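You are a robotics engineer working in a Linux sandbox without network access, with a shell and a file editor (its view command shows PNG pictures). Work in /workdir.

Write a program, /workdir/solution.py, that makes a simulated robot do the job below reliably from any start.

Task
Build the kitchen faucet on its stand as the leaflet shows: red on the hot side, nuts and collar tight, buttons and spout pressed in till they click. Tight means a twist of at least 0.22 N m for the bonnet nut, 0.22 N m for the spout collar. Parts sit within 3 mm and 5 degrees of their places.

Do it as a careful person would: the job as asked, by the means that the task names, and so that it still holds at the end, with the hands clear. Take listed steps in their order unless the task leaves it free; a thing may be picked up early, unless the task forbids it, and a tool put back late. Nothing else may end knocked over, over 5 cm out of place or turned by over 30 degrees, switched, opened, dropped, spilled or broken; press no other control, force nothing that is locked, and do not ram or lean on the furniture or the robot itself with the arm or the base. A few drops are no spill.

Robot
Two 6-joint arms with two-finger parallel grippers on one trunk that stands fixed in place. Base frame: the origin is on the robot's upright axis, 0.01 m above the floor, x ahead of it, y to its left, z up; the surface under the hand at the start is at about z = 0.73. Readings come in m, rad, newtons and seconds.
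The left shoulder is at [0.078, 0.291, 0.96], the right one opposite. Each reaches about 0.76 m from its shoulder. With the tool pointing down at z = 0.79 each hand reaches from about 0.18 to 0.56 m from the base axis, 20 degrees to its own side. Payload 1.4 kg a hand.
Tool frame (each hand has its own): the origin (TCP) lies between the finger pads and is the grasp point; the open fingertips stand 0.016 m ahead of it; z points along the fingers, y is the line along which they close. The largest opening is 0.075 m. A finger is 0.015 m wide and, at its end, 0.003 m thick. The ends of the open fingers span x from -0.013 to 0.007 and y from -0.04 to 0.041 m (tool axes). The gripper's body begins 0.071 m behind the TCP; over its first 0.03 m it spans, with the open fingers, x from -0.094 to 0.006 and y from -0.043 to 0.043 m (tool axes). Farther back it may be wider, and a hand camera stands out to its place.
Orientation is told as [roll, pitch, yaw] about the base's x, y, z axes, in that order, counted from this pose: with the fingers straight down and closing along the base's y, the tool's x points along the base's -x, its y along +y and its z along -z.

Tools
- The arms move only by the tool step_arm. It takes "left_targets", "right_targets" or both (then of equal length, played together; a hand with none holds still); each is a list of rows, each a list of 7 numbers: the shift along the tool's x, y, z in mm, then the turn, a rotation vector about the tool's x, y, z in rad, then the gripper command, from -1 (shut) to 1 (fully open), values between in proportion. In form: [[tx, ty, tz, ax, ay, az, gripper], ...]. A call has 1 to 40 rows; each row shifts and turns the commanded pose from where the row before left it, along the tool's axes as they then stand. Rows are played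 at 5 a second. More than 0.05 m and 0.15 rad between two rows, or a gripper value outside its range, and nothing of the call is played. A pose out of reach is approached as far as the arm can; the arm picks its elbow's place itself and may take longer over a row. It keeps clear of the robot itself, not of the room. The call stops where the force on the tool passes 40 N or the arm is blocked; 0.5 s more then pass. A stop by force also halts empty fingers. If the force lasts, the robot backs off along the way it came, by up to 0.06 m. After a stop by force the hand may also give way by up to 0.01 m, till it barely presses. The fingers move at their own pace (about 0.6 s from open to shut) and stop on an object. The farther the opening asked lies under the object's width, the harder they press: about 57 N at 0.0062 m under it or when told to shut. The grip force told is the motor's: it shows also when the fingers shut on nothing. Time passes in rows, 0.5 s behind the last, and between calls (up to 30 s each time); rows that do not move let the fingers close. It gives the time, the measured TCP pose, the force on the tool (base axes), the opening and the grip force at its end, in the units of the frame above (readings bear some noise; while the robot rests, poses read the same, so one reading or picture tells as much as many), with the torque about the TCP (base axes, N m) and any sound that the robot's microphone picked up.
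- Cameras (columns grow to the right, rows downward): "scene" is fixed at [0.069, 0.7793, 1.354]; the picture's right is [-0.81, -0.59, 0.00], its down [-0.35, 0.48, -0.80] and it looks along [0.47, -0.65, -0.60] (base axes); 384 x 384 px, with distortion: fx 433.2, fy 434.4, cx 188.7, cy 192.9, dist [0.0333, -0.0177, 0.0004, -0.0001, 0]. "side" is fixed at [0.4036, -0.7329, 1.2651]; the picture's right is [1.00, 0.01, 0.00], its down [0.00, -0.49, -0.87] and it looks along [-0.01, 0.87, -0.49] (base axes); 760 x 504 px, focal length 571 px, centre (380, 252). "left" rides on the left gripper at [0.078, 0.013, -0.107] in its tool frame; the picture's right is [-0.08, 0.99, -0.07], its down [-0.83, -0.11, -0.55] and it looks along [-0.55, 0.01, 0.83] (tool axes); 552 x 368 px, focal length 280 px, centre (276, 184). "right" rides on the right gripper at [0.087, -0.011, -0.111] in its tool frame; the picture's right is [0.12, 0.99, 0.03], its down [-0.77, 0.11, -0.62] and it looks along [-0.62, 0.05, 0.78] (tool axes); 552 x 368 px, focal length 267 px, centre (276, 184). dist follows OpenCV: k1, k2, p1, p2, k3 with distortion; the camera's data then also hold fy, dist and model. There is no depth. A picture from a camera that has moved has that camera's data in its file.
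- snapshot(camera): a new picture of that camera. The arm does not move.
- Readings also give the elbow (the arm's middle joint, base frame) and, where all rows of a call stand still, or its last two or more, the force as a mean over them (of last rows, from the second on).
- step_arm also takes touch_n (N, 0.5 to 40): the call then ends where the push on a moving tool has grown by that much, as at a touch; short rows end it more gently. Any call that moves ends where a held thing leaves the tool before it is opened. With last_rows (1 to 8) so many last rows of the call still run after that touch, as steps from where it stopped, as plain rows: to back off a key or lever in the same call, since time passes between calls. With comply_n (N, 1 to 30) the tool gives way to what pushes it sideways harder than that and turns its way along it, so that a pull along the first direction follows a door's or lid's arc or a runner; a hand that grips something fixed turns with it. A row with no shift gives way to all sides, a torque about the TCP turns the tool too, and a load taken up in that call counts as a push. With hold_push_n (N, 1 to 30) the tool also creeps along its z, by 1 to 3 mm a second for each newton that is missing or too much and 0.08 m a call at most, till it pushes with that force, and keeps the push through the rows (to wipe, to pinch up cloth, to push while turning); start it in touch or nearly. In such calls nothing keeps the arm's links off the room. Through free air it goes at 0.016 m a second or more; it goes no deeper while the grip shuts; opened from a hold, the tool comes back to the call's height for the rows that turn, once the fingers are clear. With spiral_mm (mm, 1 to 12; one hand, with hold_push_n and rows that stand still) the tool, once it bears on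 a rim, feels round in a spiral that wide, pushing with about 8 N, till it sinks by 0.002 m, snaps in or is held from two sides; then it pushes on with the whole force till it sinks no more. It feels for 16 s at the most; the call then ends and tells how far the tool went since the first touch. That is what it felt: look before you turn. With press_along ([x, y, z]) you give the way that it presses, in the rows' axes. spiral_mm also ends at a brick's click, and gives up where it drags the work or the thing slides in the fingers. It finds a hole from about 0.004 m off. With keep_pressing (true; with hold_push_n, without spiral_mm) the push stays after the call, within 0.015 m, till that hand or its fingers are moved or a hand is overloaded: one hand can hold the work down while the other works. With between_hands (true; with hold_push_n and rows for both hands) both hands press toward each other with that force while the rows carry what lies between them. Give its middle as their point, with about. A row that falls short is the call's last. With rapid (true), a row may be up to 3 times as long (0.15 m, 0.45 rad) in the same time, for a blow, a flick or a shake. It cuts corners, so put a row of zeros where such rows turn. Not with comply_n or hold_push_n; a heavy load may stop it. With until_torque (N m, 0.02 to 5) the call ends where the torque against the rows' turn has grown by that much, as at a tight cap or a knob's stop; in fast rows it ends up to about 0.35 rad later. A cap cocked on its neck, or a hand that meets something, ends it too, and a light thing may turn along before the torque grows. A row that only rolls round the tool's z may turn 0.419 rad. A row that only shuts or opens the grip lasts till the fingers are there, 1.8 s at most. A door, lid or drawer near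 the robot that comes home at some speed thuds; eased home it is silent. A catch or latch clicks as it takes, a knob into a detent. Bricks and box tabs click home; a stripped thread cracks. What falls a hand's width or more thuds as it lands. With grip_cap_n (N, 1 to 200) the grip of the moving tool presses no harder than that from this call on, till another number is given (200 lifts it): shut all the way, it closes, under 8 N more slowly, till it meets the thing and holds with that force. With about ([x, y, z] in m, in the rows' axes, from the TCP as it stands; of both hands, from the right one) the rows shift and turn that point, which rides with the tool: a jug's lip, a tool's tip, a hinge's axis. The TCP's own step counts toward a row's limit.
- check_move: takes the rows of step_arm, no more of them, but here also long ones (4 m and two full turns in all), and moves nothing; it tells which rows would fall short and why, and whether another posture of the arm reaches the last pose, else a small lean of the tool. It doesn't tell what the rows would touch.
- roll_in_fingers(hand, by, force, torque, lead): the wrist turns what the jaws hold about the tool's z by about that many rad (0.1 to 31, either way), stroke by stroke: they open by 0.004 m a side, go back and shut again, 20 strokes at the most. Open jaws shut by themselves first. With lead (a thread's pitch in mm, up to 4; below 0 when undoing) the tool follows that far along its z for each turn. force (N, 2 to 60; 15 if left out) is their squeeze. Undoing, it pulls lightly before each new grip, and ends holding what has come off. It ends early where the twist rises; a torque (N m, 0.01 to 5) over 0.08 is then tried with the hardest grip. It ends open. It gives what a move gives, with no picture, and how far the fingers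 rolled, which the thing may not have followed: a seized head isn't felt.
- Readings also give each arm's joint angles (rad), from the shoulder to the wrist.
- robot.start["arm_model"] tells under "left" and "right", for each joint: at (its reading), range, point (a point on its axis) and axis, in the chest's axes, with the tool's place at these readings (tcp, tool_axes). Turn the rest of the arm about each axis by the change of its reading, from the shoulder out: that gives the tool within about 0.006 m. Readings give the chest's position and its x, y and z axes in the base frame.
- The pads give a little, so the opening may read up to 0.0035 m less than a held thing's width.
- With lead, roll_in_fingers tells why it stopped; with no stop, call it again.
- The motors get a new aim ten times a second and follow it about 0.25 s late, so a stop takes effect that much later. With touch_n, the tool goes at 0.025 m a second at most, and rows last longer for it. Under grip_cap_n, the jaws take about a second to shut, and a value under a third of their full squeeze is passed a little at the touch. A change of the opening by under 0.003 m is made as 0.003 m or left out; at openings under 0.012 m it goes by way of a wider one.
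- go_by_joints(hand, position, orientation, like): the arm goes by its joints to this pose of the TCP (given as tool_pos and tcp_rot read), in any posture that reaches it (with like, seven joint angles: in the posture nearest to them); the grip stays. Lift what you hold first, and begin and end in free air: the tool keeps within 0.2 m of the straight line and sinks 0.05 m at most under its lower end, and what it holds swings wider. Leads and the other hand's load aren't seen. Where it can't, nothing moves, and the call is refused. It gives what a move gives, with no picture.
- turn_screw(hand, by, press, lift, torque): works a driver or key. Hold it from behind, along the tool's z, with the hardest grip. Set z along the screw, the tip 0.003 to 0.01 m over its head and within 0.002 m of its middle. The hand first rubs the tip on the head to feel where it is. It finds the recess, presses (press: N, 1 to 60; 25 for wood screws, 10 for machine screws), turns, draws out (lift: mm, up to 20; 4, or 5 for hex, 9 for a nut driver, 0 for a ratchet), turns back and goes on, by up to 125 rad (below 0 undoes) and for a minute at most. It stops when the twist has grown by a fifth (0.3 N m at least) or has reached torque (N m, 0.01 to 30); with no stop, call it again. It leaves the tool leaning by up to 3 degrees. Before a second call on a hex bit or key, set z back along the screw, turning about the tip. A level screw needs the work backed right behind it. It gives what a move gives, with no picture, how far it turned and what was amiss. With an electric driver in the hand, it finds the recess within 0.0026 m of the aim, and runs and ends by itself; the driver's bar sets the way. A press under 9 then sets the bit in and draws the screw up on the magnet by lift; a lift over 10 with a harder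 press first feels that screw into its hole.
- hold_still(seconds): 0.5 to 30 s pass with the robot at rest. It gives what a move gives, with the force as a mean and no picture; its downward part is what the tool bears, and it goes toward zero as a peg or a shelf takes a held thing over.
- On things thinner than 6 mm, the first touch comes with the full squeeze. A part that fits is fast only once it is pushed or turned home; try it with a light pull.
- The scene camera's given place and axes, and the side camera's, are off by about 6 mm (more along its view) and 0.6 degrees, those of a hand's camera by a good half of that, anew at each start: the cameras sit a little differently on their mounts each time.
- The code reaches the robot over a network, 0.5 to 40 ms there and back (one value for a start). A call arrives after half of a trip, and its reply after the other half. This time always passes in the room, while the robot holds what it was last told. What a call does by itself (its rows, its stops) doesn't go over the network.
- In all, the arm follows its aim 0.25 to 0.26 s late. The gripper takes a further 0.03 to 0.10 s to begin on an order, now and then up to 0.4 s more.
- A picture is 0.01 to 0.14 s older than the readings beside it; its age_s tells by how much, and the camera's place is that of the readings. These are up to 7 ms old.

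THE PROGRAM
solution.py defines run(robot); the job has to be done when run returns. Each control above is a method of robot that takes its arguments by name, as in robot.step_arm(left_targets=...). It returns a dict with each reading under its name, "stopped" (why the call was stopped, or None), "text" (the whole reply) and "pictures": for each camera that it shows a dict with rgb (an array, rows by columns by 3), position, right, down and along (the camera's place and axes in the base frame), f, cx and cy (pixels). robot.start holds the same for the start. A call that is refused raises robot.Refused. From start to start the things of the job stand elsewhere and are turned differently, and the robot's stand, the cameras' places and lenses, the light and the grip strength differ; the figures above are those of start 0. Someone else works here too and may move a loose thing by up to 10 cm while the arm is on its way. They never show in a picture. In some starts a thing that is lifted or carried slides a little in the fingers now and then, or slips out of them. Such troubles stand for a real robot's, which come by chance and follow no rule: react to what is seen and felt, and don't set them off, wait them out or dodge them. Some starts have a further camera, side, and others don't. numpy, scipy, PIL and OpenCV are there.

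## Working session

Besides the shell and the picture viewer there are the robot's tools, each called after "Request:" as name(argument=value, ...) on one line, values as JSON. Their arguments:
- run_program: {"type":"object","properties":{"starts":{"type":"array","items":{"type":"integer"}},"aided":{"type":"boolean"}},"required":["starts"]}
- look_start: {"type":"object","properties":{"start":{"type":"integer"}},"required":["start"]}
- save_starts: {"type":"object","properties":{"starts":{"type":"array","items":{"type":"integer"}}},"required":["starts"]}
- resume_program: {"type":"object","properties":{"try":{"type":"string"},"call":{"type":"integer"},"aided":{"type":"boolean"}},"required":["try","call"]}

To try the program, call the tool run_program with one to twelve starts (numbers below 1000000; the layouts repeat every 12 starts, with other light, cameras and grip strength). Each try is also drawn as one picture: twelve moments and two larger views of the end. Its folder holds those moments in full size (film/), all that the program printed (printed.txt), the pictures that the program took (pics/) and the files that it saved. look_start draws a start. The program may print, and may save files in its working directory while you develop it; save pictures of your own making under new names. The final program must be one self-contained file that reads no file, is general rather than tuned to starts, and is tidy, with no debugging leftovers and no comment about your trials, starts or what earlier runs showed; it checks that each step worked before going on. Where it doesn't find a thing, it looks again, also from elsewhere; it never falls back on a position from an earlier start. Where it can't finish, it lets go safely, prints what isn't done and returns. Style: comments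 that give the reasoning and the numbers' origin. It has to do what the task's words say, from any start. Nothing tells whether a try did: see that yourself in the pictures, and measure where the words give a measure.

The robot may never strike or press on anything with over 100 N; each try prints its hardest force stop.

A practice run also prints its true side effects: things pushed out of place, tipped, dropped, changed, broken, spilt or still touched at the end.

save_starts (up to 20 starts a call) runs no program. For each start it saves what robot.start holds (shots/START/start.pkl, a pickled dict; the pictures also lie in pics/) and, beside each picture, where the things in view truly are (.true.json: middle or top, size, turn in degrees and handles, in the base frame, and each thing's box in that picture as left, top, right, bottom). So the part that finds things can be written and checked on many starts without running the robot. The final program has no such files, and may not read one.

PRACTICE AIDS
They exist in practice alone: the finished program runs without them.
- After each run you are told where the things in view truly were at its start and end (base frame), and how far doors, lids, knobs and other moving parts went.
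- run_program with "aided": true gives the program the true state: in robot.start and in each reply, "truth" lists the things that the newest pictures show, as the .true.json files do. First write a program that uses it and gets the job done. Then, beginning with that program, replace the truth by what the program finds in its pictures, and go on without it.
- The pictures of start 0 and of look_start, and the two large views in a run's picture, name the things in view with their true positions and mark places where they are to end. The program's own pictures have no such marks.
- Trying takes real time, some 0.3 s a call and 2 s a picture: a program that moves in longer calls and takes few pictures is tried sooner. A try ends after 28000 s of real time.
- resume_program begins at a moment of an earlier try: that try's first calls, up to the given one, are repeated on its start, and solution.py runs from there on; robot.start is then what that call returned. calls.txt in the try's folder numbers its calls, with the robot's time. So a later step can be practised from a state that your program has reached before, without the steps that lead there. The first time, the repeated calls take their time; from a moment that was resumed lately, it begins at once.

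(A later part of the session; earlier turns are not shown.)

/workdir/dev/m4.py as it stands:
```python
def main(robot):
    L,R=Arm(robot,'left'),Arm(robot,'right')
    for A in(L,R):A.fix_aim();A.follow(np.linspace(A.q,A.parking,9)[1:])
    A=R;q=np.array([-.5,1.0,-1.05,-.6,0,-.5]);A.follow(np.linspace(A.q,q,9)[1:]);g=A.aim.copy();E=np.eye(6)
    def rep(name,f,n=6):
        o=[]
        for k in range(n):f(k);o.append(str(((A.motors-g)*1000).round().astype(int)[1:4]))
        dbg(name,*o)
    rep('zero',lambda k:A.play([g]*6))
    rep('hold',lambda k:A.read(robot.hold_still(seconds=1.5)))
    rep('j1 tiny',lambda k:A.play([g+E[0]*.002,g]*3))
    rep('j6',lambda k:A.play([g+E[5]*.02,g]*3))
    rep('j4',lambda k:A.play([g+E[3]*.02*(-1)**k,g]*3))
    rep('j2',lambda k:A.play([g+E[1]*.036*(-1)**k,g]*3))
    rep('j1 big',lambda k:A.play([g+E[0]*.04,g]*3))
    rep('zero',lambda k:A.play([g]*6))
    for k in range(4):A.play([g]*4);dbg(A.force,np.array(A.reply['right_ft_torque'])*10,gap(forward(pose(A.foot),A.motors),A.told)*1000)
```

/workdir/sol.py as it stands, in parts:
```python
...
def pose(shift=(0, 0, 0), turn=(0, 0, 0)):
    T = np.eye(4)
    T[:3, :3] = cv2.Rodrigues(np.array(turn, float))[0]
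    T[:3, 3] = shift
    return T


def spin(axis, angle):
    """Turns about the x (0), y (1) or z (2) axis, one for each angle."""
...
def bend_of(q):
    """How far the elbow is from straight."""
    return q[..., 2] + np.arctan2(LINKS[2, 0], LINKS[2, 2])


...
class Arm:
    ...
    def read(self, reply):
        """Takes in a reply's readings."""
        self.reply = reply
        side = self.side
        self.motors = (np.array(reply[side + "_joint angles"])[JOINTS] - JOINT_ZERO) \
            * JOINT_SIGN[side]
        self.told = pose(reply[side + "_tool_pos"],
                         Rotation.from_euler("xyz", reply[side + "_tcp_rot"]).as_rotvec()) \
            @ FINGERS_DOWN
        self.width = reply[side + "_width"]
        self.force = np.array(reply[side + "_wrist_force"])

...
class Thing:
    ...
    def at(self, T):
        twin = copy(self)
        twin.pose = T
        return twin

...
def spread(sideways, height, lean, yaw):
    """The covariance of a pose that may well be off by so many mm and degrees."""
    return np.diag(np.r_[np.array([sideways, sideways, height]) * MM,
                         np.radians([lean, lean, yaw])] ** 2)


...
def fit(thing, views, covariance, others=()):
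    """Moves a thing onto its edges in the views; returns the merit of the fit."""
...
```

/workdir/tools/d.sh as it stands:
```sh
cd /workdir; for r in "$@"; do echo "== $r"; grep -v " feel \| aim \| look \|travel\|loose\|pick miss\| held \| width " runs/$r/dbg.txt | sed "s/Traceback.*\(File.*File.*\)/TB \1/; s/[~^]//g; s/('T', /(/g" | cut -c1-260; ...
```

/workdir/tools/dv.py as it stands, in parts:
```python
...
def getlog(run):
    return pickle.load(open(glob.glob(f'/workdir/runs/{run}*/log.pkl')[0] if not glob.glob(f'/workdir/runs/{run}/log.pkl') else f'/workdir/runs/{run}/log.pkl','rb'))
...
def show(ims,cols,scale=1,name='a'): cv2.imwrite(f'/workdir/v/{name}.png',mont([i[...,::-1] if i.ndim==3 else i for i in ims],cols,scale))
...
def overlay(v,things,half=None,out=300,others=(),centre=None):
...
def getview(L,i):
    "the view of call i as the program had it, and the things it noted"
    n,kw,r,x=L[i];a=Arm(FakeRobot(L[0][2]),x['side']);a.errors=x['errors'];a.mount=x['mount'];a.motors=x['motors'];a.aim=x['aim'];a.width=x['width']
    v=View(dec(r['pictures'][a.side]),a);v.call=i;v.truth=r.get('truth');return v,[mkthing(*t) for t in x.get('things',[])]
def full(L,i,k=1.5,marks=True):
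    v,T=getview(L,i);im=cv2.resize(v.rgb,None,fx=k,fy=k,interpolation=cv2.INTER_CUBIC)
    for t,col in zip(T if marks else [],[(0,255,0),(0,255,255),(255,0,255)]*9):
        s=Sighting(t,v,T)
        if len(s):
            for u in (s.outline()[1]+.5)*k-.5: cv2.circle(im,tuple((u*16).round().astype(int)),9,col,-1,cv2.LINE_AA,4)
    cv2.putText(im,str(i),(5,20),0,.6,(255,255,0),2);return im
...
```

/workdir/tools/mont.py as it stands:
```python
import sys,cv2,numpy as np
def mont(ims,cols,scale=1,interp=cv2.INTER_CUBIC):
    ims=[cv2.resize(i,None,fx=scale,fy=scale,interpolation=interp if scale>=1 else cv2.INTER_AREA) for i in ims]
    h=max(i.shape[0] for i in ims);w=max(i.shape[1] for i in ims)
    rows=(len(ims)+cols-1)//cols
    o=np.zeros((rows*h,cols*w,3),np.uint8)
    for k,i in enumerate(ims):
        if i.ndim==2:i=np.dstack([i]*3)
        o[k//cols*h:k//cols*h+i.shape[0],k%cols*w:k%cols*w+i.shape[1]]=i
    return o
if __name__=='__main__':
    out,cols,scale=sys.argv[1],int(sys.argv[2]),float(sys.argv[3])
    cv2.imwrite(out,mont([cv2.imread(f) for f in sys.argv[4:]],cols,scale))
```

```bash
cd /workdir && for r in 029_start1 029_start7 029_start10; do tools/d.sh $r | grep "==\|STATE\|STOP\|TORQUE\|fitted\|TROUBLE" | cut -c1-120 | awk '/n.: 3/{p=1} /n.: 6/{p=0} /==/{print} p'; done
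```

```text
== 029_start1
332 STATE {'n': 3, 'hot': 1}
385 fitted 0.48 h 3 (497, 171, 64, 68.0, 0)
396 fitted 0.55 h 5 (497, 171, 63, -144.0, 0)
405 fitted 0.48 h 2 (497, 171, 62, -2.0, 0)
416 fitted 0.54 h 4 (497, 171, 61, 142.0, 0)
422 STOP 0.0384 [-1.5 -1.2 0.7]
424 TORQUE [-1. 0. 0. 0. 2. -7.] -59.14781998583223
428 fitted 0.68 h 4 (497, 171, 61, 141.0, 0)
446 fitted 0.51 h 2 (497, 171, 61, 141.0, 0)
450 STOP 0.0384 [-0.9 -1. -2.1]
452 TORQUE [-3. 0. 0. 0. 1. -3.] -58.95926070897033
456 fitted 0.63 h 3 (497, 171, 61, 139.0, 0)
456 STATE {'n': 4, 'hot': 1}
509 fitted 0.65 h 5 (480, -31, 64, 68.0, 0)
515 fitted 0.68 h 5 (480, -31, 63, -31.0, 0)
525 fitted 0.67 h 5 (480, -31, 63, -36.0, 0)
531 STOP 0.038 [0.8 0.6 -2.7]
533 TORQUE [-4. 5. -7. 7. 0. -2.] -54.42309451631759
537 fitted 0.58 h 5 (480, -31, 63, -37.0, 0)
560 fitted 0.70 h 2 (480, -31, 63, -37.0, 0)
565 STOP 0.0378 [-2. -1.3 -3.2]
567 TORQUE [-2. 3. -7. 5. 0. -2.] -58.118104905561
571 fitted 0.69 h 6 (480, -31, 63, -39.0, 0)
589 fitted 0.67 h 4 (480, -31, 63, -39.0, 0)
598 fitted 0.68 h 5 (480, -31, 63, -46.0, 0)
604 STOP 0.002 [-16.9 29. 0.1]
609 fitted 0.66 h 5 (480, -31, 63, -48.0, 0)
612 STOP 0.002 [-13.8 30.8 -0.1]
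617 fitted 0.63 h 5 (480, -31, 63, -51.0, 0)
623 STOP 0.0018 [20.2 24.3 3.1]
627 fitted 0.67 h 5 (480, -31, 63, -51.0, 0)
639 fitted 0.67 h 5 (480, -31, 63, -55.0, 0)
645 STOP 0.0 [23.3 23.7 2.2]
649 fitted 0.68 h 5 (480, -31, 63, -56.0, 0)
655 STOP 0.0 [22.2 24. 1. ]
659 fitted 0.63 h 5 (480, -31, 63, -56.0, 0)
665 STOP 0.038 [3.6 10.2 -0. ]
669 fitted 0.68 h 5 (480, -31, 63, -57.0, 0)
675 STOP 0.0056 [-31.8 10. -3.2]
679 fitted 0.66 h 5 (480, -31, 63, -58.0, 0)
685 STOP 0.0024 [-26.2 23. -4.2]
690 fitted 0.68 h 2 (480, -31, 63, -60.0, 0)
696 STOP 0.0 [31.2 12.6 -2.2]
700 fitted 0.70 h 0 (480, -31, 63, -60.0, 0)
706 STOP 0.0016 [-13.3 30.5 -1. ]
711 fitted 0.70 h 0 (480, -31, 63, -62.0, 0)
717 STOP 0.0378 [-1.1 0.9 -7.6]
719 TORQUE [-4. 0. -2. 2. 0. -4.] -57.80763769814089
723 fitted 0.63 h 5 (480, -31, 63, -63.0, 0)
749 fitted 0.69 h -0 (480, -31, 63, -63.0, 0)
755 STOP 0.0376 [1.5 -1.6 -0.9]
757 TORQUE [-5. 0. -2. 2. 0. -4.] -58.237541616316356
761 fitted 0.69 h 8 (480, -31, 63, -64.0, 0)
780 fitted 0.71 h 0 (480, -31, 63, -64.0, 0)
783 STOP 0.0028 [-20.9 23.9 2.4]
788 fitted 0.69 h 0 (480, -31, 63, -65.0, 0)
792 STOP 0.0378 [1.8 -2.8 -1.5]
794 TORQUE [-2. 0. -1. 3. -2. -1.] -58.37761593750533
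798 fitted 0.51 h 4 (480, -31, 63, -65.0, 0)
820 fitted 0.70 h 2 (480, -31, 63, -65.0, 0)
832 fitted 0.68 h 0 (480, -31, 63, -69.0, 0)
835 STOP 0.0 [24. 19.3 1.9]
839 fitted 0.59 h 3 (480, -31, 63, -70.0, 0)
844 STOP 0.0 [15.6 27.9 0.2]
848 fitted 0.72 h 1 (480, -31, 63, -71.0, 0)
854 STOP 0.038 [-0.6 0.6 -12. ]
856 TORQUE [-2. 0. 0. 0. 0. -5.] -58.18450972658662
860 fitted 0.69 h 0 (480, -31, 63, -71.0, 0)
860 STATE {'n': 5, 'hot': 1}
896 fitted 0.59 h 5 (488, 70, 59, -17.0, 0)
908 fitted 0.59 h 5 (488, 70, 58, 147.0, 0)
914 STOP 0.0428 [-1.2 -6.3 -2.2]
919 fitted 0.62 h 4 (488, 70, 57, -20.0, 0)
921 TROUBLE the left arm fell short
948 fitted 0.68 h 3 (488, 70, 57, -20.0, 0)
954 STOP 0.0432 [1.2 -1. -2.5]
956 TORQUE [-4. 0. 0. -5. 2. -31.] -57.940398342060064
958 TORQUE [0. 0. 0. -7. 2. -33.] -57.941097910567635
962 fitted 0.70 h 3 (488, 70, 57, -23.0, 0)
965 STOP 0.0432 [0.9 -0.3 1.9]
967 TORQUE [-5. 0. 0. 2. 2. -9.] -57.897505656221405
971 fitted 0.62 h 4 (488, 70, 57, -24.0, 0)
988 fitted 0.70 h 3 (488, 70, 57, -24.0, 0)
991 STOP 0.0432 [0.5 0.6 0. ]
993 TORQUE [-3. -2. 4. -7. 3. -40.] -58.00600064070611
995 TORQUE [0. -3. 5. -13. 2. -37.] -57.986258724588055
999 fitted 0.70 h 3 (488, 70, 57, -28.0, 0)
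1008 fitted 0.68 h 2 (488, 70, 56, 122.0, 0)
1013 STOP 0.0432 [0.1 -0.7 1.7]
1015 TORQUE [-4. -2. 6. -9. 2. -35.] -57.975853977313676
1017 TORQUE [0. -3. 5. -10. 4. -34.] -57.980305353764344
1021 fitted 0.66 h 2 (488, 70, 56, 118.0, 0)
1032 fitted 0.63 h 1 (488, 70, 55, -97.0, 0)
1043 fitted 0.68 h -1 (488, 70, 54, 50.0, 0)
1047 STOP 0.0422 [0.5 -0.1 0.8]
1049 TORQUE [-4. 0. 0. -2. 2. -12.] -57.96588211285204
1053 fitted 0.61 h -1 (488, 70, 54, 49.0, 0)
== 029_start7
194 STATE {'n': 3, 'hot': 1}
234 fitted 0.73 h 4 (522, 290, 63, 128.0, 0)
237 STOP 0.0381 [0.1 -0.4 -2.2]
239 TORQUE [-4. 0. 0. 0. 1. -18.] -58.99286899503416
241 TORQUE [-1. 0. 0. -3. 0. -20.] -58.986277187039626
245 fitted 0.75 h 4 (522, 290, 63, 125.0, 0)
247 STOP 0.0381 [-0.6 -0.3 -2.1]
249 TORQUE [-1. 0. 0. 2. 0. -23.] -59.17178131075639
251 TORQUE [-2. 0. 0. 3. 0. -21.] -59.18030833539315
256 fitted 0.77 h 3 (522, 290, 62, -52.0, 0)
258 STOP 0.0381 [0.2 0.3 -2.3]
260 TORQUE [-2. -2. 0. 4. -2. -25.] -59.17611215050476
262 TORQUE [-2. 2. 0. 3. 0. -21.] -59.157748373558405
267 fitted 0.58 h 1 (522, 290, 61, 119.0, 0)
279 fitted 0.69 h 1 (522, 290, 60, -99.0, 0)
287 fitted 0.75 h 0 (522, 290, 59, 41.0, 0)
299 fitted 0.68 h 0 (522, 290, 59, -56.0, 0)
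303 STOP 0.0378 [2.1 1.7 -1.4]
305 TORQUE [-4. 0. 0. 2. 0. -3.] -59.041974865421885
309 fitted 0.60 h 0 (522, 290, 59, -56.0, 0)
309 STATE {'n': 4, 'hot': 1}
353 fitted 0.55 h 4 (508, 88, 63, -74.0, 0)
365 fitted 0.55 h 3 (508, 88, 62, 76.0, 0)
369 STOP 0.0374 [0.2 -2.6 0.6]
371 TORQUE [-5. 0. 2. -2. 2. 0.] -58.22208770053909
375 fitted 0.52 h 1 (508, 88, 61, -99.0, 0)
375 STATE {'n': 5, 'hot': 1}
403 fitted 0.68 h 5 (515, 189, 58, -2.0, 0)
405 STOP 0.0422 [0.2 0.5 -0.6]
407 TORQUE [-3. 0. 0. 2. 0. -14.] -59.287524607167356
411 fitted 0.65 h 3 (515, 189, 57, -177.0, 0)
== 029_start10
291 STATE {'n': 3, 'hot': 1}
350 fitted 0.74 h 6 (511, 179, 61, -135.0, 0)
362 fitted 0.65 h 6 (511, 179, 60, 14.0, 0)
373 fitted 0.67 h 5 (511, 179, 59, 157.0, 0)
383 fitted 0.66 h 4 (511, 179, 58, -55.0, 0)
393 fitted 0.64 h 3 (511, 179, 57, 93.0, 0)
401 fitted 0.51 h 0 (511, 179, 57, -119.0, 0)
405 STOP 0.0356 [-0.7 10.6 -1. ]
410 fitted 0.59 h 0 (511, 179, 56, 123.0, 0)
418 fitted 0.60 h 0 (511, 179, 56, 121.0, 0)
421 STOP 0.0064 [1.1 32.6 1.7]
426 fitted 0.63 h 0 (511, 179, 56, 121.0, 0)
429 STOP 0.036 [1.4 1.8 -0.5]
431 TORQUE [-4. 0. 0. 2. 0. -3.] -59.28020224844226
435 fitted 0.56 h 0 (511, 179, 56, 121.0, 0)
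435 STATE {'n': 4, 'hot': 1}
470 fitted 0.71 h 5 (467, -10, 61, -168.0, 0)
480 fitted 0.53 h 4 (467, -10, 60, 39.0, 0)
488 fitted 0.69 h 4 (467, -10, 60, -131.0, 0)
496 fitted 0.67 h 3 (467, -10, 59, 61.0, 0)
503 fitted 0.65 h 2 (467, -10, 58, -104.0, 0)
511 fitted 0.66 h 2 (467, -10, 58, 90.0, 0)
519 fitted 0.62 h 0 (467, -10, 57, -75.0, 0)
522 STOP 0.0356 [-1. -1.1 -2.9]
524 TORQUE [-4. -4. 7. -9. 0. 5.] -56.29664310995005
528 fitted 0.68 h 2 (467, -10, 56, 150.0, 0)
528 STATE {'n': 5, 'hot': 1}
559 fitted 0.67 h 6 (489, 85, 56, -117.0, 0)
562 STOP 0.0412 [-0. -0.2 -1.6]
564 TORQUE [-1. 0. 0. 0. 0. -12.] -59.11159170153304
568 fitted 0.54 h 6 (489, 85, 56, -119.0, 0)
587 fitted 0.66 h 6 (489, 85, 56, -119.0, 0)
589 STOP 0.0408 [0.8 1.3 -1.6]
591 TORQUE [-4. -2. 0. 0. 0. -6.] -59.09229889004343
595 fitted 0.54 h 6 (489, 85, 56, -121.0, 0)
611 fitted 0.66 h 6 (489, 85, 56, -120.0, 0)
621 fitted 0.66 h 5 (489, 85, 55, 27.0, 0)
627 STOP 0.04 [0.7 0.9 -2.2]
629 TORQUE [-2. 1. 0. 2. 0. -9.] -59.22519239114301
633 fitted 0.61 h 4 (489, 85, 55, -152.0, 0)
650 fitted 0.63 h 4 (489, 85, 55, -151.0, 0)
654 STOP 0.0408 [1.2 1.1 -0.7]
656 TORQUE [-4. 0. 0. 0. 0. -5.] -59.055847813608
660 fitted 0.54 h 5 (489, 85, 55, -154.0, 0)
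680 fitted 0.62 h 4 (489, 85, 55, -153.0, 0)
690 fitted 0.65 h 3 (489, 85, 54, -8.0, 0)
695 STOP 0.04 [0.4 0.7 -2.3]
697 TORQUE [-2. 0. 0. 2. -2. -12.] -59.22623765703054
701 fitted 0.59 h 3 (489, 85, 53, -177.0, 0)
```

```bash
cd /workdir && cat > /tmp/a.py <<'E'
from dv import *
L=getlog(sys.argv[1])
I=lambda v:' '.join(str((np.array(v)*1000).round().astype(int)).split()).replace('[ ','[')
for a,b in zip(*[iter(map(int,sys.argv[2:]))]*2):
  for i in range(a,b+1):
    n,kw,d,x=L[i]
    if 'aims' in x:
        h=x['side'];t=[t for t in d.get('truth') or [] if 'nut' in t['name'] or 'collar' in t['name']]
        print(i,x['by'][:6],len(x['aims']),f"t{d['time']:.1f} b{bend_of(x['after']):.2f}",I(x['after']),'lag',I(x['aims'][-1]-x['after']),'F',d[h+'_wrist_force'],'T',d[h+'_ft_torque'],d[h+'_width'],d[h+'_finger_force'])
  print()
E
./py /tmp/a.py 029_start0 196 206 242 258 282 289
```

```text
196 set_gr 1 t363.3 b1.32 [-131 688 -12 -812 -21 24] lag [0 0 0 2 0 0] F [1.2, -0.4, 0.3] T [-0.01, -0.01, -0.02] 0.0503 0.1
197 follow 28 t369.4 b1.32 [-98 689 -12 -588 131 1885] lag [3 4 -2 3 1 -2] F [1.4, 0.4, -0.4] T [0.01, -0.01, 0.0] 0.0503 0.1
199 nudge 6 t371.4 b1.32 [-101 693 -7 -588 139 1901] lag [3 1 -5 0 2 -7] F [1.9, -0.1, 0.0] T [0.01, 0.04, -0.02] 0.0503 0.1
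200 set_gr 1 t372.7 b1.32 [-101 691 -7 -592 139 1902] lag [3 3 -5 4 2 -8] F [0.4, -0.9, -0.3] T [0.04, -0.09, 0.05] 0.0381 27.8
201 follow 49 t375.9 b1.36 [-99 674 28 -747 131 1223] lag [-59 19 -5 130 -331 -3085] F [-0.3, -0.5, 3.8] T [0.03, 0.04, -0.05] 0.0381 27.5
202 set_gr 1 t377.1 b1.36 [-99 674 28 -744 132 1243] lag [0 0 0 -3 -1 -20] F [1.0, 1.4, 3.8] T [-0.02, -0.02, -0.1] 0.0377 55.1
203 bears_ 8 t379.2 b1.36 [-101 674 28 -742 132 1243] lag [-5 0 0 -2 -4 -59] F [1.7, -0.5, 3.1] T [0.03, 0.02, 0.07] 0.0377 55.5
204 relax 1 t379.9 b1.36 [-99 674 28 -740 134 1257] lag [-2 0 0 -2 -2 -14] F [0.4, 0.3, 4.0] T [-0.01, 0.02, -0.11] 0.0377 55.4
205 set_gr 1 t380.8 b1.36 [-99 674 28 -740 134 1272] lag [-2 0 0 -2 -2 -29] F [-0.7, 0.5, 0.0] T [-0.01, -0.02, 0.0] 0.0517 0.2
206 follow 9 t383.1 b1.29 [-99 628 -44 -601 134 1318] lag [1 -12 -2 -7 1 -41] F [0.0, -0.4, -1.8] T [0.04, -0.02, 0.02] 0.0517 0.0

242 set_gr 1 t435.0 b0.53 [-565 1108 -801 -295 309 1442] lag [-3 9 -9 -2 5 4] F [0.0, 0.1, -0.7] T [-0.02, 0.0, 0.02] 0.0384 27.9
243 follow 38 t447.9 b0.61 [-485 1068 -718 -360 -379 -1415] lag [-2 13 15 -8 -18 -3] F [-1.3, 1.7, 2.3] T [0.01, -0.2, 0.07] 0.0382 27.3
244 relax 1 t448.6 b0.61 [-483 1068 -718 -361 -379 -1415] lag [-2 0 0 1 0 0] F [-0.4, 0.2, 2.6] T [-0.11, -0.17, 0.07] 0.0382 27.2
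245 set_gr 1 t449.5 b0.61 [-483 1068 -718 -361 -379 -1415] lag [-2 0 0 1 0 0] F [0.6, -0.1, 0.3] T [-0.01, -0.01, 0.02] 0.0503 0.1
247 follow 40 t459.4 b0.47 [-564 1134 -862 -211 303 1705] lag [1 10 -10 8 -3 -2] F [-1.8, 1.5, -0.6] T [0.01, -0.02, 0.0] 0.0503 0.0
249 nudge 6 t461.5 b0.49 [-564 1133 -843 -217 298 1700] lag [0 7 -19 6 -2 -1] F [0.9, -0.3, -0.5] T [-0.01, -0.03, -0.03] 0.0503 0.2
250 nudge 6 t463.2 b0.49 [-564 1131 -836 -243 297 1702] lag [0 0 -26 18 -2 -2] F [4.0, -2.5, 0.3] T [0.01, 0.01, -0.01] 0.0503 0.0
251 nudge 6 t464.9 b0.50 [-564 1127 -826 -243 295 1691] lag [0 0 -29 14 -1 1] F [1.7, -0.3, -0.7] T [0.02, 0.02, -0.03] 0.0503 0.1
252 nudge 6 t466.6 b0.51 [-564 1122 -824 -250 295 1674] lag [0 -1 -31 11 -1 -1] F [4.6, -2.2, -0.5] T [0.04, 0.01, 0.03] 0.0503 0.1
253 set_gr 1 t467.7 b0.50 [-564 1124 -827 -241 295 1674] lag [0 -3 -28 2 -1 -1] F [-0.5, 0.3, -0.5] T [-0.04, 0.07, -0.01] 0.0384 28.1
254 follow 42 t468.9 b0.47 [-562 1143 -862 -217 295 1670] lag [76 -5 23 -41 -702 -3252] F [-0.8, 0.2, 0.9] T [-0.07, -0.24, -0.06] 0.0384 28.5
255 set_gr 1 t470.1 b0.47 [-562 1143 -864 -213 295 1674] lag [0 0 2 -4 0 -4] F [-4.8, 2.3, 0.3] T [-0.18, -0.44, -0.07] 0.0382 55.3
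256 bears_ 8 t472.2 b0.47 [-564 1141 -861 -218 295 1658] lag [-5 2 -3 5 2 -41] F [0.4, 0.2, 1.1] T [-0.24, -0.48, 0.1] 0.0381 55.5
257 set_gr 1 t472.9 b0.47 [-564 1141 -861 -218 295 1656] lag [-5 2 -3 5 2 -39] F [0.4, 0.0, 0.7] T [-0.2, -0.46, 0.09] 0.0381 55.8
258 bears_ 8 t475.0 b0.47 [-564 1143 -862 -218 295 1644] lag [-7 -2 1 0 2 -45] F [-3.0, 1.2, 0.8] T [-0.2, -0.49, 0.12] 0.0381 55.3

282 nudge 6 t510.7 b0.51 [-534 1126 -821 -264 232 1532] lag [0 5 -15 0 1 -2] F [-1.5, 2.2, -0.6] T [0.01, -0.01, -0.01] 0.0503 0.0
283 nudge 6 t512.5 b0.51 [-532 1122 -817 -281 232 1536] lag [-2 3 -19 7 4 0] F [4.9, -2.8, 0.9] T [0.03, 0.03, -0.02] 0.0503 0.0
284 set_gr 1 t513.8 b0.52 [-532 1122 -815 -278 232 1534] lag [-2 3 -21 4 4 2] F [5.0, -3.5, 2.0] T [0.1, 0.06, 0.06] 0.0381 27.3
285 follow 41 t529.0 b0.52 [-517 1124 -815 -260 -285 -1588] lag [-2 0 22 -24 -11 -3] F [-1.7, 1.4, 0.5] T [-0.13, -0.26, 0.03] 0.0374 26.9
286 set_gr 1 t530.2 b0.52 [-517 1122 -815 -262 -285 -1587] lag [0 2 0 2 0 -1] F [1.0, -0.9, 0.6] T [-0.1, -0.21, -0.04] 0.0372 55.9
287 bears_ 8 t532.3 b0.52 [-520 1122 -815 -257 -285 -1621] lag [-4 0 0 -5 1 -24] F [0.3, 0.5, 0.6] T [0.08, 0.12, 0.06] 0.0372 55.9
288 set_gr 1 t533.0 b0.52 [-520 1122 -815 -257 -285 -1621] lag [-4 0 0 -5 1 -24] F [-0.1, -0.5, 0.4] T [0.08, 0.12, 0.05] 0.0372 55.5
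289 bears_ 8 t535.1 b0.52 [-522 1122 -814 -253 -285 -1646] lag [-5 0 -1 -4 1 -33] F [2.6, -0.8, -0.4] T [0.25, 0.48, 0.05] 0.0372 55.8
```

```bash
cd /workdir && grep -h "heard" runs/029_start*/dbg.txt; sed -n "/STATE {'n': 2/,/STATE {'n': 3/p" runs/029_start1/dbg.txt | grep -v " feel " | cut -c1-150; sed -n "/^1323/,\$p" runs/029_start0/dbg.txt | grep -v " feel " | cut -c1-150
```

```text
710 >> step_arm ['heard: snap']
739 >> step_arm ['heard: snap']
544 >> step_arm ['heard: thud', 'stopped in row 7 (left hand): the held thing left the tool; the commanded pose is now the measured one']
215 STATE {'n': 2, 'hot': 1}
215 PART blue cartridge 4.0 ('left', 25)
215 travel left ((0, 0), (0, 9), (9, 8)) 0 [12.9 25.3]
217 loose blue cartridge 0.52 [5.5 -2.1 -3.1 -5.7 -7.8 -1.4]
226 loose blue cartridge 0.49 [0.8 -1. 1.1 -0.7 7.3 13.4]
226 pick miss [0.6 0.4 0.7 -2.2 5.3 12.7]
227 width 0.0134 0.014379840995138787
229 held 0.56 [-0.2 0.1 -0.1 9.1 -12.8 29.2]
229 travel left ((0, 3), (3, 8), (8, 8)) 0 [15.2 13. ]
231 look 0.50 0.59 h 39.2 [0. 0.3] [23 14 6]
233 look 0.50 0.59 h 34.7 [2.7 5.1] [10 -3 7]
235 look 0.54 0.60 h 27.1 [-0.6 1.5] [-10 -1 -4]
237 look 0.54 0.60 h 27.5 [-0. 0.8] [-11 -5 -3]
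239 look 0.54 0.60 h 27.6 [0.6 0.6] [-15 -1 6]
241 look 0.51 0.59 h 32.0 [-3.6 3.4] [-5 7 0]
243 look 0.55 0.60 h 25.5 [1.1 -0.7] [-22 -14 1]
245 look 0.54 0.60 h 25.6 [-0.2 0.4] [-19 -10 2]
247 look 0.51 0.60 h 24.2 [0.7 -0.5] [-21 -14 5]
249 look 0.54 0.60 h 25.6 [-0.2 0.4] [-19 -10 3]
251 look 0.54 0.60 h 26.5 [-0.1 0.3] [-20 -10 0]
253 look 0.49 0.61 h 23.0 [1.1 -0.6] [-26 -18 3]
253 DIP 24.0 -1.0 1.0 ('T', 477, -31, 71, 177.0, 3)
256 look 0.49 0.61 h 23.0 [1.1 -0.5] [-27 -23 1]
256 PRESS 24 23.0 ('T', 478, -31, 70, 178.0, 4)
260 look 0.46 0.60 h 17.5 [-1.7 0.6] [-22 -19 -48]
260 FELT 24.0 -6.5 0.4 ('T', 480, -32, 64, -180.0, 4)
263 look 0.47 0.60 h 4.8 [-1.8 0.5] [-30 -33 -35]
263 PRESS 30 4.8 ('T', 481, -32, 52, -180.0, 4)
270 look 0.46 0.60 h 5.1 [-1.6 0.2] [-39 -38 31]
273 look 0.45 0.61 h 4.9 [-1.4 0. ] [-40 -42 40]
273 PRESS 38 4.9 ('T', 481, -32, 52, 176.0, 4)
280 look 0.47 0.61 h 4.6 [-1.2 0.2] [-29 -59 49]
283 look 0.44 0.61 h 3.6 [-1. 0.1] [-30 -65 58]
283 PRESS 42 3.6 ('T', 481, -32, 52, 176.0, 2)
290 look 0.44 0.60 h 3.4 [-0.9 0.4] [-31 -71 33]
291 >> step_arm ['stopped in row 8 (left hand): the force on the tool passed its limit at 42 N (the readings are from after the stop); the commanded p
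293 look 0.47 0.60 h 3.0 [-0.9 0.5] [-28 -74 38]
293 PRESS 46 3.0 ('T', 480, -32, 52, 177.0, 1)
300 look 0.44 0.59 h 3.3 [-0.5 0.4] [-34 -74 35]
300 TROUBLE the blue cartridge sticks 3 mm short of its seat
302 held 0.38 [-0.9 -0.3 0.6 8.9 -0.2 17.6]
303 travel left ((0, 0), (0, 8), (8, 8)) 0 [-1.6 13. ]
305 look 0.46 0.61 h 4.1 [-1.7 1.1] [6 -17 23]
308 look 0.45 0.62 h 2.8 [-1.8 1.2] [6 -14 21]
308 PRESS 30 2.8 ('T', 478, -31, 52, 179.0, 3)
315 look 0.45 0.63 h 2.6 [-2. 1.1] [-1 -7 20]
318 look 0.43 0.61 h 2.4 [-2. 1.] [-4 -9 10]
318 PRESS 38 2.4 ('T', 478, -31, 52, 179.0, 3)
325 look 0.44 0.62 h 2.3 [-2. 1.1] [-13 -8 35]
328 look 0.45 0.62 h 2.0 [-2.1 1.2] [-17 -10 33]
328 PRESS 42 2.0 ('T', 478, -31, 52, 178.0, 3)
332 fitted 0.45 h 3 ('T', 478, -31, 52, 178.0, 3)
332 STATE {'n': 3, 'hot': 1}
1323 look 0.36 0.39 h 12.8 [2.4 2.8] [26 -20 0]
1323 FELT 19.0 -6.2 1.7 ('T', 460, 197, 63, -161.0, 3)
1325 look 0.38 0.38 h 3.9 [1.5 1. ] [18 -4 0]
1328 PART spout 0.4 ('left', 10)
1328 travel right ((0, 0), (0, 8), (8, 8)) 0 [17.3 30. ]
1329 travel left ((0, 0), (0, 9), (9, 8)) 0 [30. 14.4]
1331 loose spout 0.62 [-1.1 3.9 -2.1 -17.8 -2.5 -21.8]
1340 loose spout 0.50 [0.7 -0.3 -0.9 17.9 2.4 0.2]
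1340 pick miss [-1. -1.7 -0.6 20.1 -3.9 2.5]
1341 width 0.0194 0.019320705315062973
1342 look 0.55 0.67 h 1.5 [1.5 -5. ] [20 3 0]
1345 look 0.52 0.42 h -2.5 [4. 0.1] [-28 -30 0]
1345 SWING -0.4 ('T', 423, 133, 54, -83.0, 2)
1348 look 0.60 0.45 h -3.2 [4.2 -0.3] [-43 -30 0]
1348 PRESS 30 -3.2 ('T', 423, 133, 54, -83.0, 2)
1355 look 0.58 0.44 h -0.8 [-0.1 -0.7] [-51 -25 0]
1358 look 0.57 0.46 h -2.3 [4.8 -0.8] [-53 -38 1]
1358 PRESS 38 -2.3 ('T', 424, 133, 54, -83.0, 2)
1365 look 0.57 0.45 h -1.5 [-0.6 -0.9] [-60 -19 0]
1368 look 0.32 0.40 h -18.3 [9.8 -3.1] [-72 -83 2]
1368 PRESS 42 -18.3 ('T', 422, 133, 52, -83.0, 3)
1375 look 0.30 0.34 h -17.6 [6.1 -1.5] [-54 -65 0]
1378 look 0.27 0.32 h -21.9 [12.6 -1.4] [-43 -94 0]
1378 PRESS 46 -21.9 ('T', 422, 132, 52, -82.0, 3)
1385 look 0.29 0.31 h -23.1 [12.1 -1.7] [-47 -88 0]
1385 TROUBLE the spout sticks -23 mm short of its seat
1386 Traceback (most recent call last): File "solution.py", line 2422, in run try: main(Rec(robot)) ~~~~^^^^^^^^^^^^ File "solution.py", line 2432, in
1386 real s 2989
```

```bash
cd /workdir && cat > /tmp/b.py <<'E'
from dv import *
L=getlog('029_start1');ims=[]
for i in (217,226,229,233):
    v,T=getview(L,i);t=T[0]
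    for a in (0,np.pi/2):
        u=t.at(t.pose@spin(2,a));m=fit(u,[v],spread(.7,.7,.3,3));print(i,a,round(m,2))
        ims.append(overlay(v,[u],half=75,out=300))
show(ims,4)
E
./py /tmp/b.py
```

```text
217 0 0.53
217 1.5707963267948966 0.58
226 0 0.49
226 1.5707963267948966 0.55
229 0 0.57
229 1.5707963267948966 0.62
233 0 0.51
233 1.5707963267948966 0.56
```

View /workdir/v/a.png

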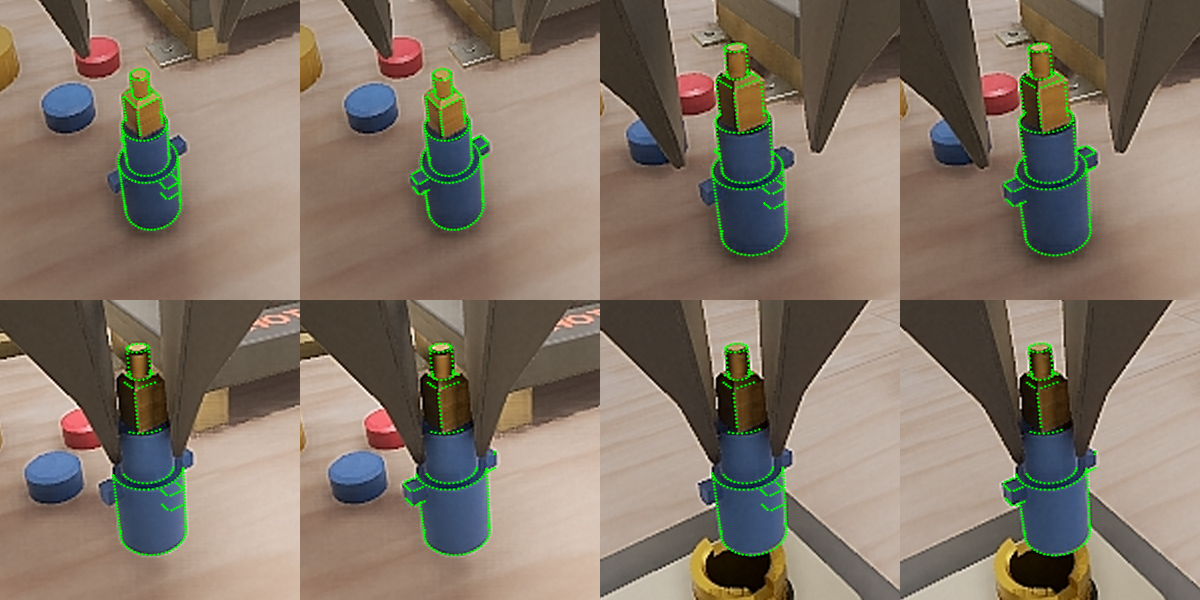

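```bash
cd /workdir && sed -n "/STATE {'n': 7/,\$p" runs/029_start7/dbg.txt | grep -v " feel \|travel\| look " | cut -c1-150 | head -70; grep -c . runs/029_start7/dbg.txt; grep -l thud runs/029*/dbg.txt
```

```text
513 STATE {'n': 7, 'hot': 1}
513 PART bell 6.0 ('right', 35)
513 RELAY [268. -40.] right 0 0.0 0.6
516 loose bell 0.64 [3.4 0.2 0.1 -2.8 11. 5.1]
523 loose bell 0.65 [2. -0.6 -0.7 1.2 -2.6 -0.1]
523 pick miss [1.6 0.4 0.2 1.1 -10.9 5.3]
524 width 0.0486 0.049331153584100555
526 held 0.65 [0.2 0. -0.2 -1.3 6.7 2.1]
533 PART bell 0.6 ('left', 15)
536 loose bell 0.67 [-3.7 -2.8 1.6 8. 3.4 0.7]
540 loose bell 0.64 [0.2 -0.5 -0.5 -2. -0.4 0.3]
540 pick miss [-1. -1.4 -0.5 -2.4 -3.2 -6.6]
541 width 0.0496 0.049331153584100555
543 held 0.70 [0.1 0. -0.3 -2.8 3. 3.5]
544 >> step_arm ['heard: thud', 'stopped in row 7 (left hand): the held thing left the tool; the commanded pose is now the measured one']
544 TROUBLE stopped in row 7 (left hand): the held thing left the tool; the commanded pose is now the measured one
547 SEARCH [('bell', None)] [266.9 -41.2]
556 SEARCH [('bell', None)] [426.9 118.8]
564 SEARCH [('bell', None)] [426.9 -201.2]
571 SEARCH [('bell', None)] [520. 220.]
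580 SEARCH [('bell', None)] [480. 360.]
587 SEARCH [('bell', None)] [540. 100.]
597 SEARCH [('bell', None)] [560. 320.]
605 SEARCH [('bell', None)] [640. 440.]
612 SEARCH [('bell', None)] [460. 60.]
619 SEARCH [('bell', None)] [520. 160.]
626 SEARCH [('bell', None)] [200. 340.]
633 TROUBLE the bell is not to be found
636 SEARCH [('bell', None)] [266.9 -41.2]
643 SEARCH [('bell', None)] [426.9 118.8]
652 SEARCH [('bell', None)] [426.9 -201.2]
659 SEARCH [('bell', None)] [248.4 -82. ]
668 SEARCH [('bell', None)] [540. 240.]
674 SEARCH [('bell', None)] [500. 400.]
681 SEARCH [('bell', None)] [500. 100.]
688 SEARCH [('bell', None)] [640. 380.]
694 SEARCH [('bell', None)] [480. 220.]
701 SEARCH [('bell', None)] [720. -20.]
711 SEARCH [('bell', None)] [200. 380.]
719 TROUBLE the bell is not to be found
722 Traceback (most recent call last): File "solution.py", line 2422, in run try: main(Rec(robot)) ~~~~^^^^^^^^^^^^ File "solution.py", line 2432, in 
722 real s 2153
421
runs/029_start7/dbg.txt
```

```bash
cd /workdir && sed -n "/STATE {'n': 9/,\$p" runs/029_start10/dbg.txt | grep -v " feel \|travel" | cut -c1-150 | head -60; grep -B1 "STATE {'n': [23]," runs/029_start10/dbg.txt;  grep -B1 "STATE {'n': 1," runs/029_start10/dbg.txt
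```

```text
845 STATE {'n': 9, 'hot': 1}
845 PART lever 0.5 ('right', 15)
848 loose lever 0.62 [4.4 1. -1. -3.4 -2.5 -5.7]
853 loose lever 0.64 [1. 0.8 -1.3 0.3 -4. 4. ]
853 pick miss [0.6 0.8 -0.7 -6. 6.4 5.5]
854 width 0.0344 0.036102637309675
856 held 0.66 [0.1 -0.1 -0.2 3.4 -6.6 1.7]
858 look 0.63 0.57 h 34.6 [1.9 7.3] [9 -6 18]
860 look 0.62 0.55 h 31.0 [-3.1 1.8] [-8 6 17]
862 look 0.61 0.54 h 26.7 [-4.5 0.5] [-14 21 6]
864 look 0.64 0.56 h 26.4 [-0.6 -0.7] [-24 4 0]
866 look 0.66 0.62 h 17.3 [3. 2.8] [-1 -30 5]
866 DIP 21.299999999999997 -4.0 1.0 ('T', 460, -34, 97, -103.0, 2)
868 look 0.65 0.63 h 9.5 [1.2 1.9] [-2 -30 5]
868 DIP 13.299999999999997 -3.8 1.0 ('T', 461, -34, 89, -103.0, 2)
870 look 0.64 0.64 h 2.6 [0.9 1.2] [-12 -4 6]
873 look 0.64 0.64 h 2.7 [0.9 1.5] [-13 -3 4]
873 PRESS 8 2.7 ('T', 462, -33, 83, -103.0, 1)
879 look 0.66 0.60 h 2.6 [0.5 1.3] [-10 -4 66]
882 look 0.65 0.60 h 2.5 [0.5 1.6] [-10 -4 66]
882 PRESS 12 2.5 ('T', 461, -33, 83, -107.0, 1)
889 look 0.64 0.61 h 2.9 [0.5 1.2] [-28 -16 39]
892 look 0.64 0.61 h 3.1 [0.5 1.5] [-27 -20 41]
892 PRESS 18 3.1 ('T', 461, -33, 82, -105.0, 2)
899 look 0.63 0.60 h 3.1 [0.4 1. ] [-54 -32 34]
902 look 0.63 0.60 h 3.2 [0.2 1.6] [-50 -36 37]
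902 PRESS 24 3.2 ('T', 461, -33, 80, -105.0, 4)
909 look 0.63 0.59 h 3.0 [0.6 1. ] [-65 -37 43]
909 TROUBLE the lever sticks 3 mm short of its seat
911 held 0.59 [0.6 0.1 -0.6 -5.5 29. -8.5]
913 look 0.59 0.59 h 21.9 [2.7 4. ] [-4 -21 5]
915 look 0.60 0.58 h 19.4 [-0.6 1.9] [-13 -7 0]
917 look 0.66 0.58 h 20.1 [-1.2 1.3] [-15 4 11]
919 look 0.59 0.57 h 21.7 [1.3 1.3] [-17 -12 -10]
921 look 0.61 0.55 h 21.6 [-0.5 0.1] [-21 -8 -9]
923 look 0.66 0.56 h 22.7 [-1. -0.4] [-25 -15 0]
925 look 0.62 0.54 h 29.6 [-3.1 -2.2] [-35 4 13]
927 look 0.62 0.54 h 28.8 [-2.5 -1.5] [-33 2 1]
929 look 0.62 0.56 h 26.1 [-0.1 0.3] [-26 -1 -3]
931 look 0.57 0.55 h 26.2 [-0.4 0.3] [-26 -14 -13]
933 look 0.62 0.54 h 25.8 [-2.2 -1.4] [-32 -2 3]
935 look 0.60 0.57 h 21.3 [-0.4 0. ] [-23 -6 -13]
935 DIP 21.299999999999997 -0.0 1.0 ('T', 463, -32, 100, -103.0, 2)
938 look 0.60 0.62 h 15.6 [2.6 2. ] [-18 -29 -72]
938 FELT 21.299999999999997 -5.7 1.0 ('T', 462, -34, 94, -99.0, 2)
940 look 0.58 0.63 h 8.4 [1.6 2.1] [-15 -31 -70]
940 DIP 13.299999999999997 -4.9 1.0 ('T', 463, -34, 87, -99.0, 2)
942 look 0.64 0.60 h 2.6 [0.8 1.3] [-14 -4 19]
945 look 0.64 0.60 h 2.7 [0.7 1.4] [-13 -5 20]
945 PRESS 8 2.7 ('T', 462, -33, 82, -104.0, 1)
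952 look 0.60 0.60 h 3.1 [0.8 1.6] [-31 -27 21]
955 look 0.60 0.59 h 3.1 [0.8 1.6] [-29 -27 22]
955 PRESS 12 3.1 ('T', 462, -33, 82, -104.0, 2)
962 look 0.60 0.58 h 3.4 [0.8 1.6] [-54 -46 24]
965 look 0.59 0.59 h 3.6 [0.8 1.8] [-53 -51 28]
965 PRESS 18 3.6 ('T', 462, -33, 80, -105.0, 4)
972 look 0.60 0.58 h 3.6 [0.6 1.6] [-72 -63 40]
975 look 0.59 0.58 h 3.6 [0.5 1.8] [-72 -66 41]
975 PRESS 24 3.6 ('T', 462, -33, 79, -106.0, 5)
982 look 0.61 0.58 h 4.1 [0.4 1.8] [-82 -78 34]
233 fitted 0.53 h 1 ('T', 511, 179, 45, 76.0, 2)
233 STATE {'n': 2, 'hot': 1}
--
291 fitted 0.41 h -1 ('T', 467, -10, 46, 75.0, 1)
291 STATE {'n': 3, 'hot': 1}
129 fitted 0.80 h 3 ('T', 489, 83, 40, -103.0, 0)
129 STATE {'n': 1, 'hot': 1}
```

```bash
cd /workdir && cat > /tmp/b.py <<'E'
from dv import *
L=getlog('029_start0')
show([full(L,i,1.1,m)[::-1,::-1] for i,m in ((803,1),(1285,0),(1325,0),(1331,0),(1348,0),(1378,0))],2)
for i in (1285,1323,1325,1331,1342,1345,1348,1358,1368,1378,1385):
    print(i,[t for t in L[i][2]['truth'] if 'spout' in t['name']])
print([t for t in L[1331][2]['truth'] if 'collar' in t['name'] or 'plate' in t['name']])
print([t for e in L[:66] for t in e[2].get('truth') or [] if 'spout' in t['name']][0])
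E
./py /tmp/b.py
```

```text
1285 [{'name': 'spout collar', 'centre': [0.476, 0.142, 0.798], 'size': [0.042, 0.042, 0.026], 'yaw': 111.0, 'tilt': 0, 'foot_top_z': [0.785, 0.811]}, {'name': 'gooseneck spout', 'centre': [0.457, 0.197, 0.885], 'size': [0.028, 0.135, 0.178], 'yaw': -160.0, 'tilt': 4, 'foot_top_z': [0.792, 0.979]}]
1323 [{'name': 'spout collar', 'centre': [0.476, 0.142, 0.798], 'size': [0.042, 0.042, 0.026], 'yaw': 111.0, 'tilt': 0, 'foot_top_z': [0.785, 0.811]}, {'name': 'gooseneck spout', 'centre': [0.46, 0.197, 0.886], 'size': [0.028, 0.135, 0.178], 'yaw': -161.0, 'tilt': 3, 'foot_top_z': [0.793, 0.978]}]
1325 [{'name': 'spout collar', 'centre': [0.476, 0.142, 0.798], 'size': [0.042, 0.042, 0.026], 'yaw': 111.0, 'tilt': 0, 'foot_top_z': [0.785, 0.811]}, {'name': 'gooseneck spout', 'centre': [0.46, 0.196, 0.877], 'size': [0.028, 0.135, 0.178], 'yaw': -161.0, 'tilt': 2, 'foot_top_z': [0.785, 0.968]}]
1331 [{'name': 'spout collar', 'centre': [0.476, 0.142, 0.798], 'size': [0.042, 0.042, 0.026], 'yaw': 111.0, 'tilt': 0, 'foot_top_z': [0.785, 0.811]}, {'name': 'gooseneck spout', 'centre': [0.46, 0.196, 0.872], 'size': [0.028, 0.135, 0.178], 'yaw': -163.0, 'tilt': 2, 'foot_top_z': [0.781, 0.963]}]
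1342 [{'name': 'spout collar', 'centre': [0.476, 0.142, 0.798], 'size': [0.042, 0.042, 0.026], 'yaw': 111.0, 'tilt': 0, 'foot_top_z': [0.785, 0.811]}, {'name': 'gooseneck spout', 'centre': [0.46, 0.196, 0.872], 'size': [0.028, 0.135, 0.178], 'yaw': -162.0, 'tilt': 2, 'foot_top_z': [0.78, 0.964]}]
1345 [{'name': 'spout collar', 'centre': [0.476, 0.142, 0.798], 'size': [0.042, 0.042, 0.026], 'yaw': 111.0, 'tilt': 0, 'foot_top_z': [0.785, 0.811]}, {'name': 'gooseneck spout', 'centre': [0.423, 0.133, 0.873], 'size': [0.028, 0.135, 0.178], 'yaw': -83.0, 'tilt': 2, 'foot_top_z': [0.784, 0.963]}]
1348 [{'name': 'spout collar', 'centre': [0.476, 0.142, 0.798], 'size': [0.042, 0.042, 0.026], 'yaw': 111.0, 'tilt': 0, 'foot_top_z': [0.785, 0.811]}, {'name': 'gooseneck spout', 'centre': [0.423, 0.133, 0.873], 'size': [0.028, 0.135, 0.178], 'yaw': -83.0, 'tilt': 2, 'foot_top_z': [0.784, 0.963]}]
1358 [{'name': 'spout collar', 'centre': [0.476, 0.142, 0.798], 'size': [0.042, 0.042, 0.026], 'yaw': 111.0, 'tilt': 0, 'foot_top_z': [0.785, 0.811]}, {'name': 'gooseneck spout', 'centre': [0.424, 0.133, 0.874], 'size': [0.028, 0.135, 0.178], 'yaw': -83.0, 'tilt': 2, 'foot_top_z': [0.784, 0.964]}]
1368 [{'name': 'spout collar', 'centre': [0.476, 0.142, 0.798], 'size': [0.042, 0.042, 0.026], 'yaw': 110.0, 'tilt': 0, 'foot_top_z': [0.785, 0.811]}, {'name': 'gooseneck spout', 'centre': [0.422, 0.133, 0.872], 'size': [0.028, 0.135, 0.178], 'yaw': -83.0, 'tilt': 3, 'foot_top_z': [0.782, 0.963]}]
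1378 [{'name': 'spout collar', 'centre': [0.476, 0.142, 0.798], 'size': [0.042, 0.042, 0.026], 'yaw': 110.0, 'tilt': 0, 'foot_top_z': [0.785, 0.811]}, {'name': 'gooseneck spout', 'centre': [0.422, 0.132, 0.872], 'size': [0.028, 0.135, 0.178], 'yaw': -82.0, 'tilt': 3, 'foot_top_z': [0.782, 0.963]}]
1385 [{'name': 'spout collar', 'centre': [0.476, 0.142, 0.798], 'size': [0.042, 0.042, 0.026], 'yaw': 110.0, 'tilt': 0, 'foot_top_z': [0.785, 0.811]}, {'name': 'gooseneck spout', 'centre': [0.422, 0.131, 0.872], 'size': [0.028, 0.135, 0.178], 'yaw': -82.0, 'tilt': 3, 'foot_top_z': [0.781, 0.963]}]
[{'name': 'deck plate', 'centre': [0.476, 0.141, 0.778], 'size': [0.261, 0.058, 0.012], 'yaw': -83.0, 'tilt': 0, 'foot_top_z': [0.772, 0.784]}, {'name': 'spout collar', 'centre': [0.476, 0.142, 0.798], 'size': [0.042, 0.042, 0.026], 'yaw': 111.0, 'tilt': 0, 'foot_top_z': [0.785, 0.811]}]
{'name': 'spout collar', 'centre': [0.408, 0.36, 0.743], 'size': [0.042, 0.042, 0.026], 'yaw': -81.0, 'tilt': 0, 'foot_top_z': [0.73, 0.756]}
```

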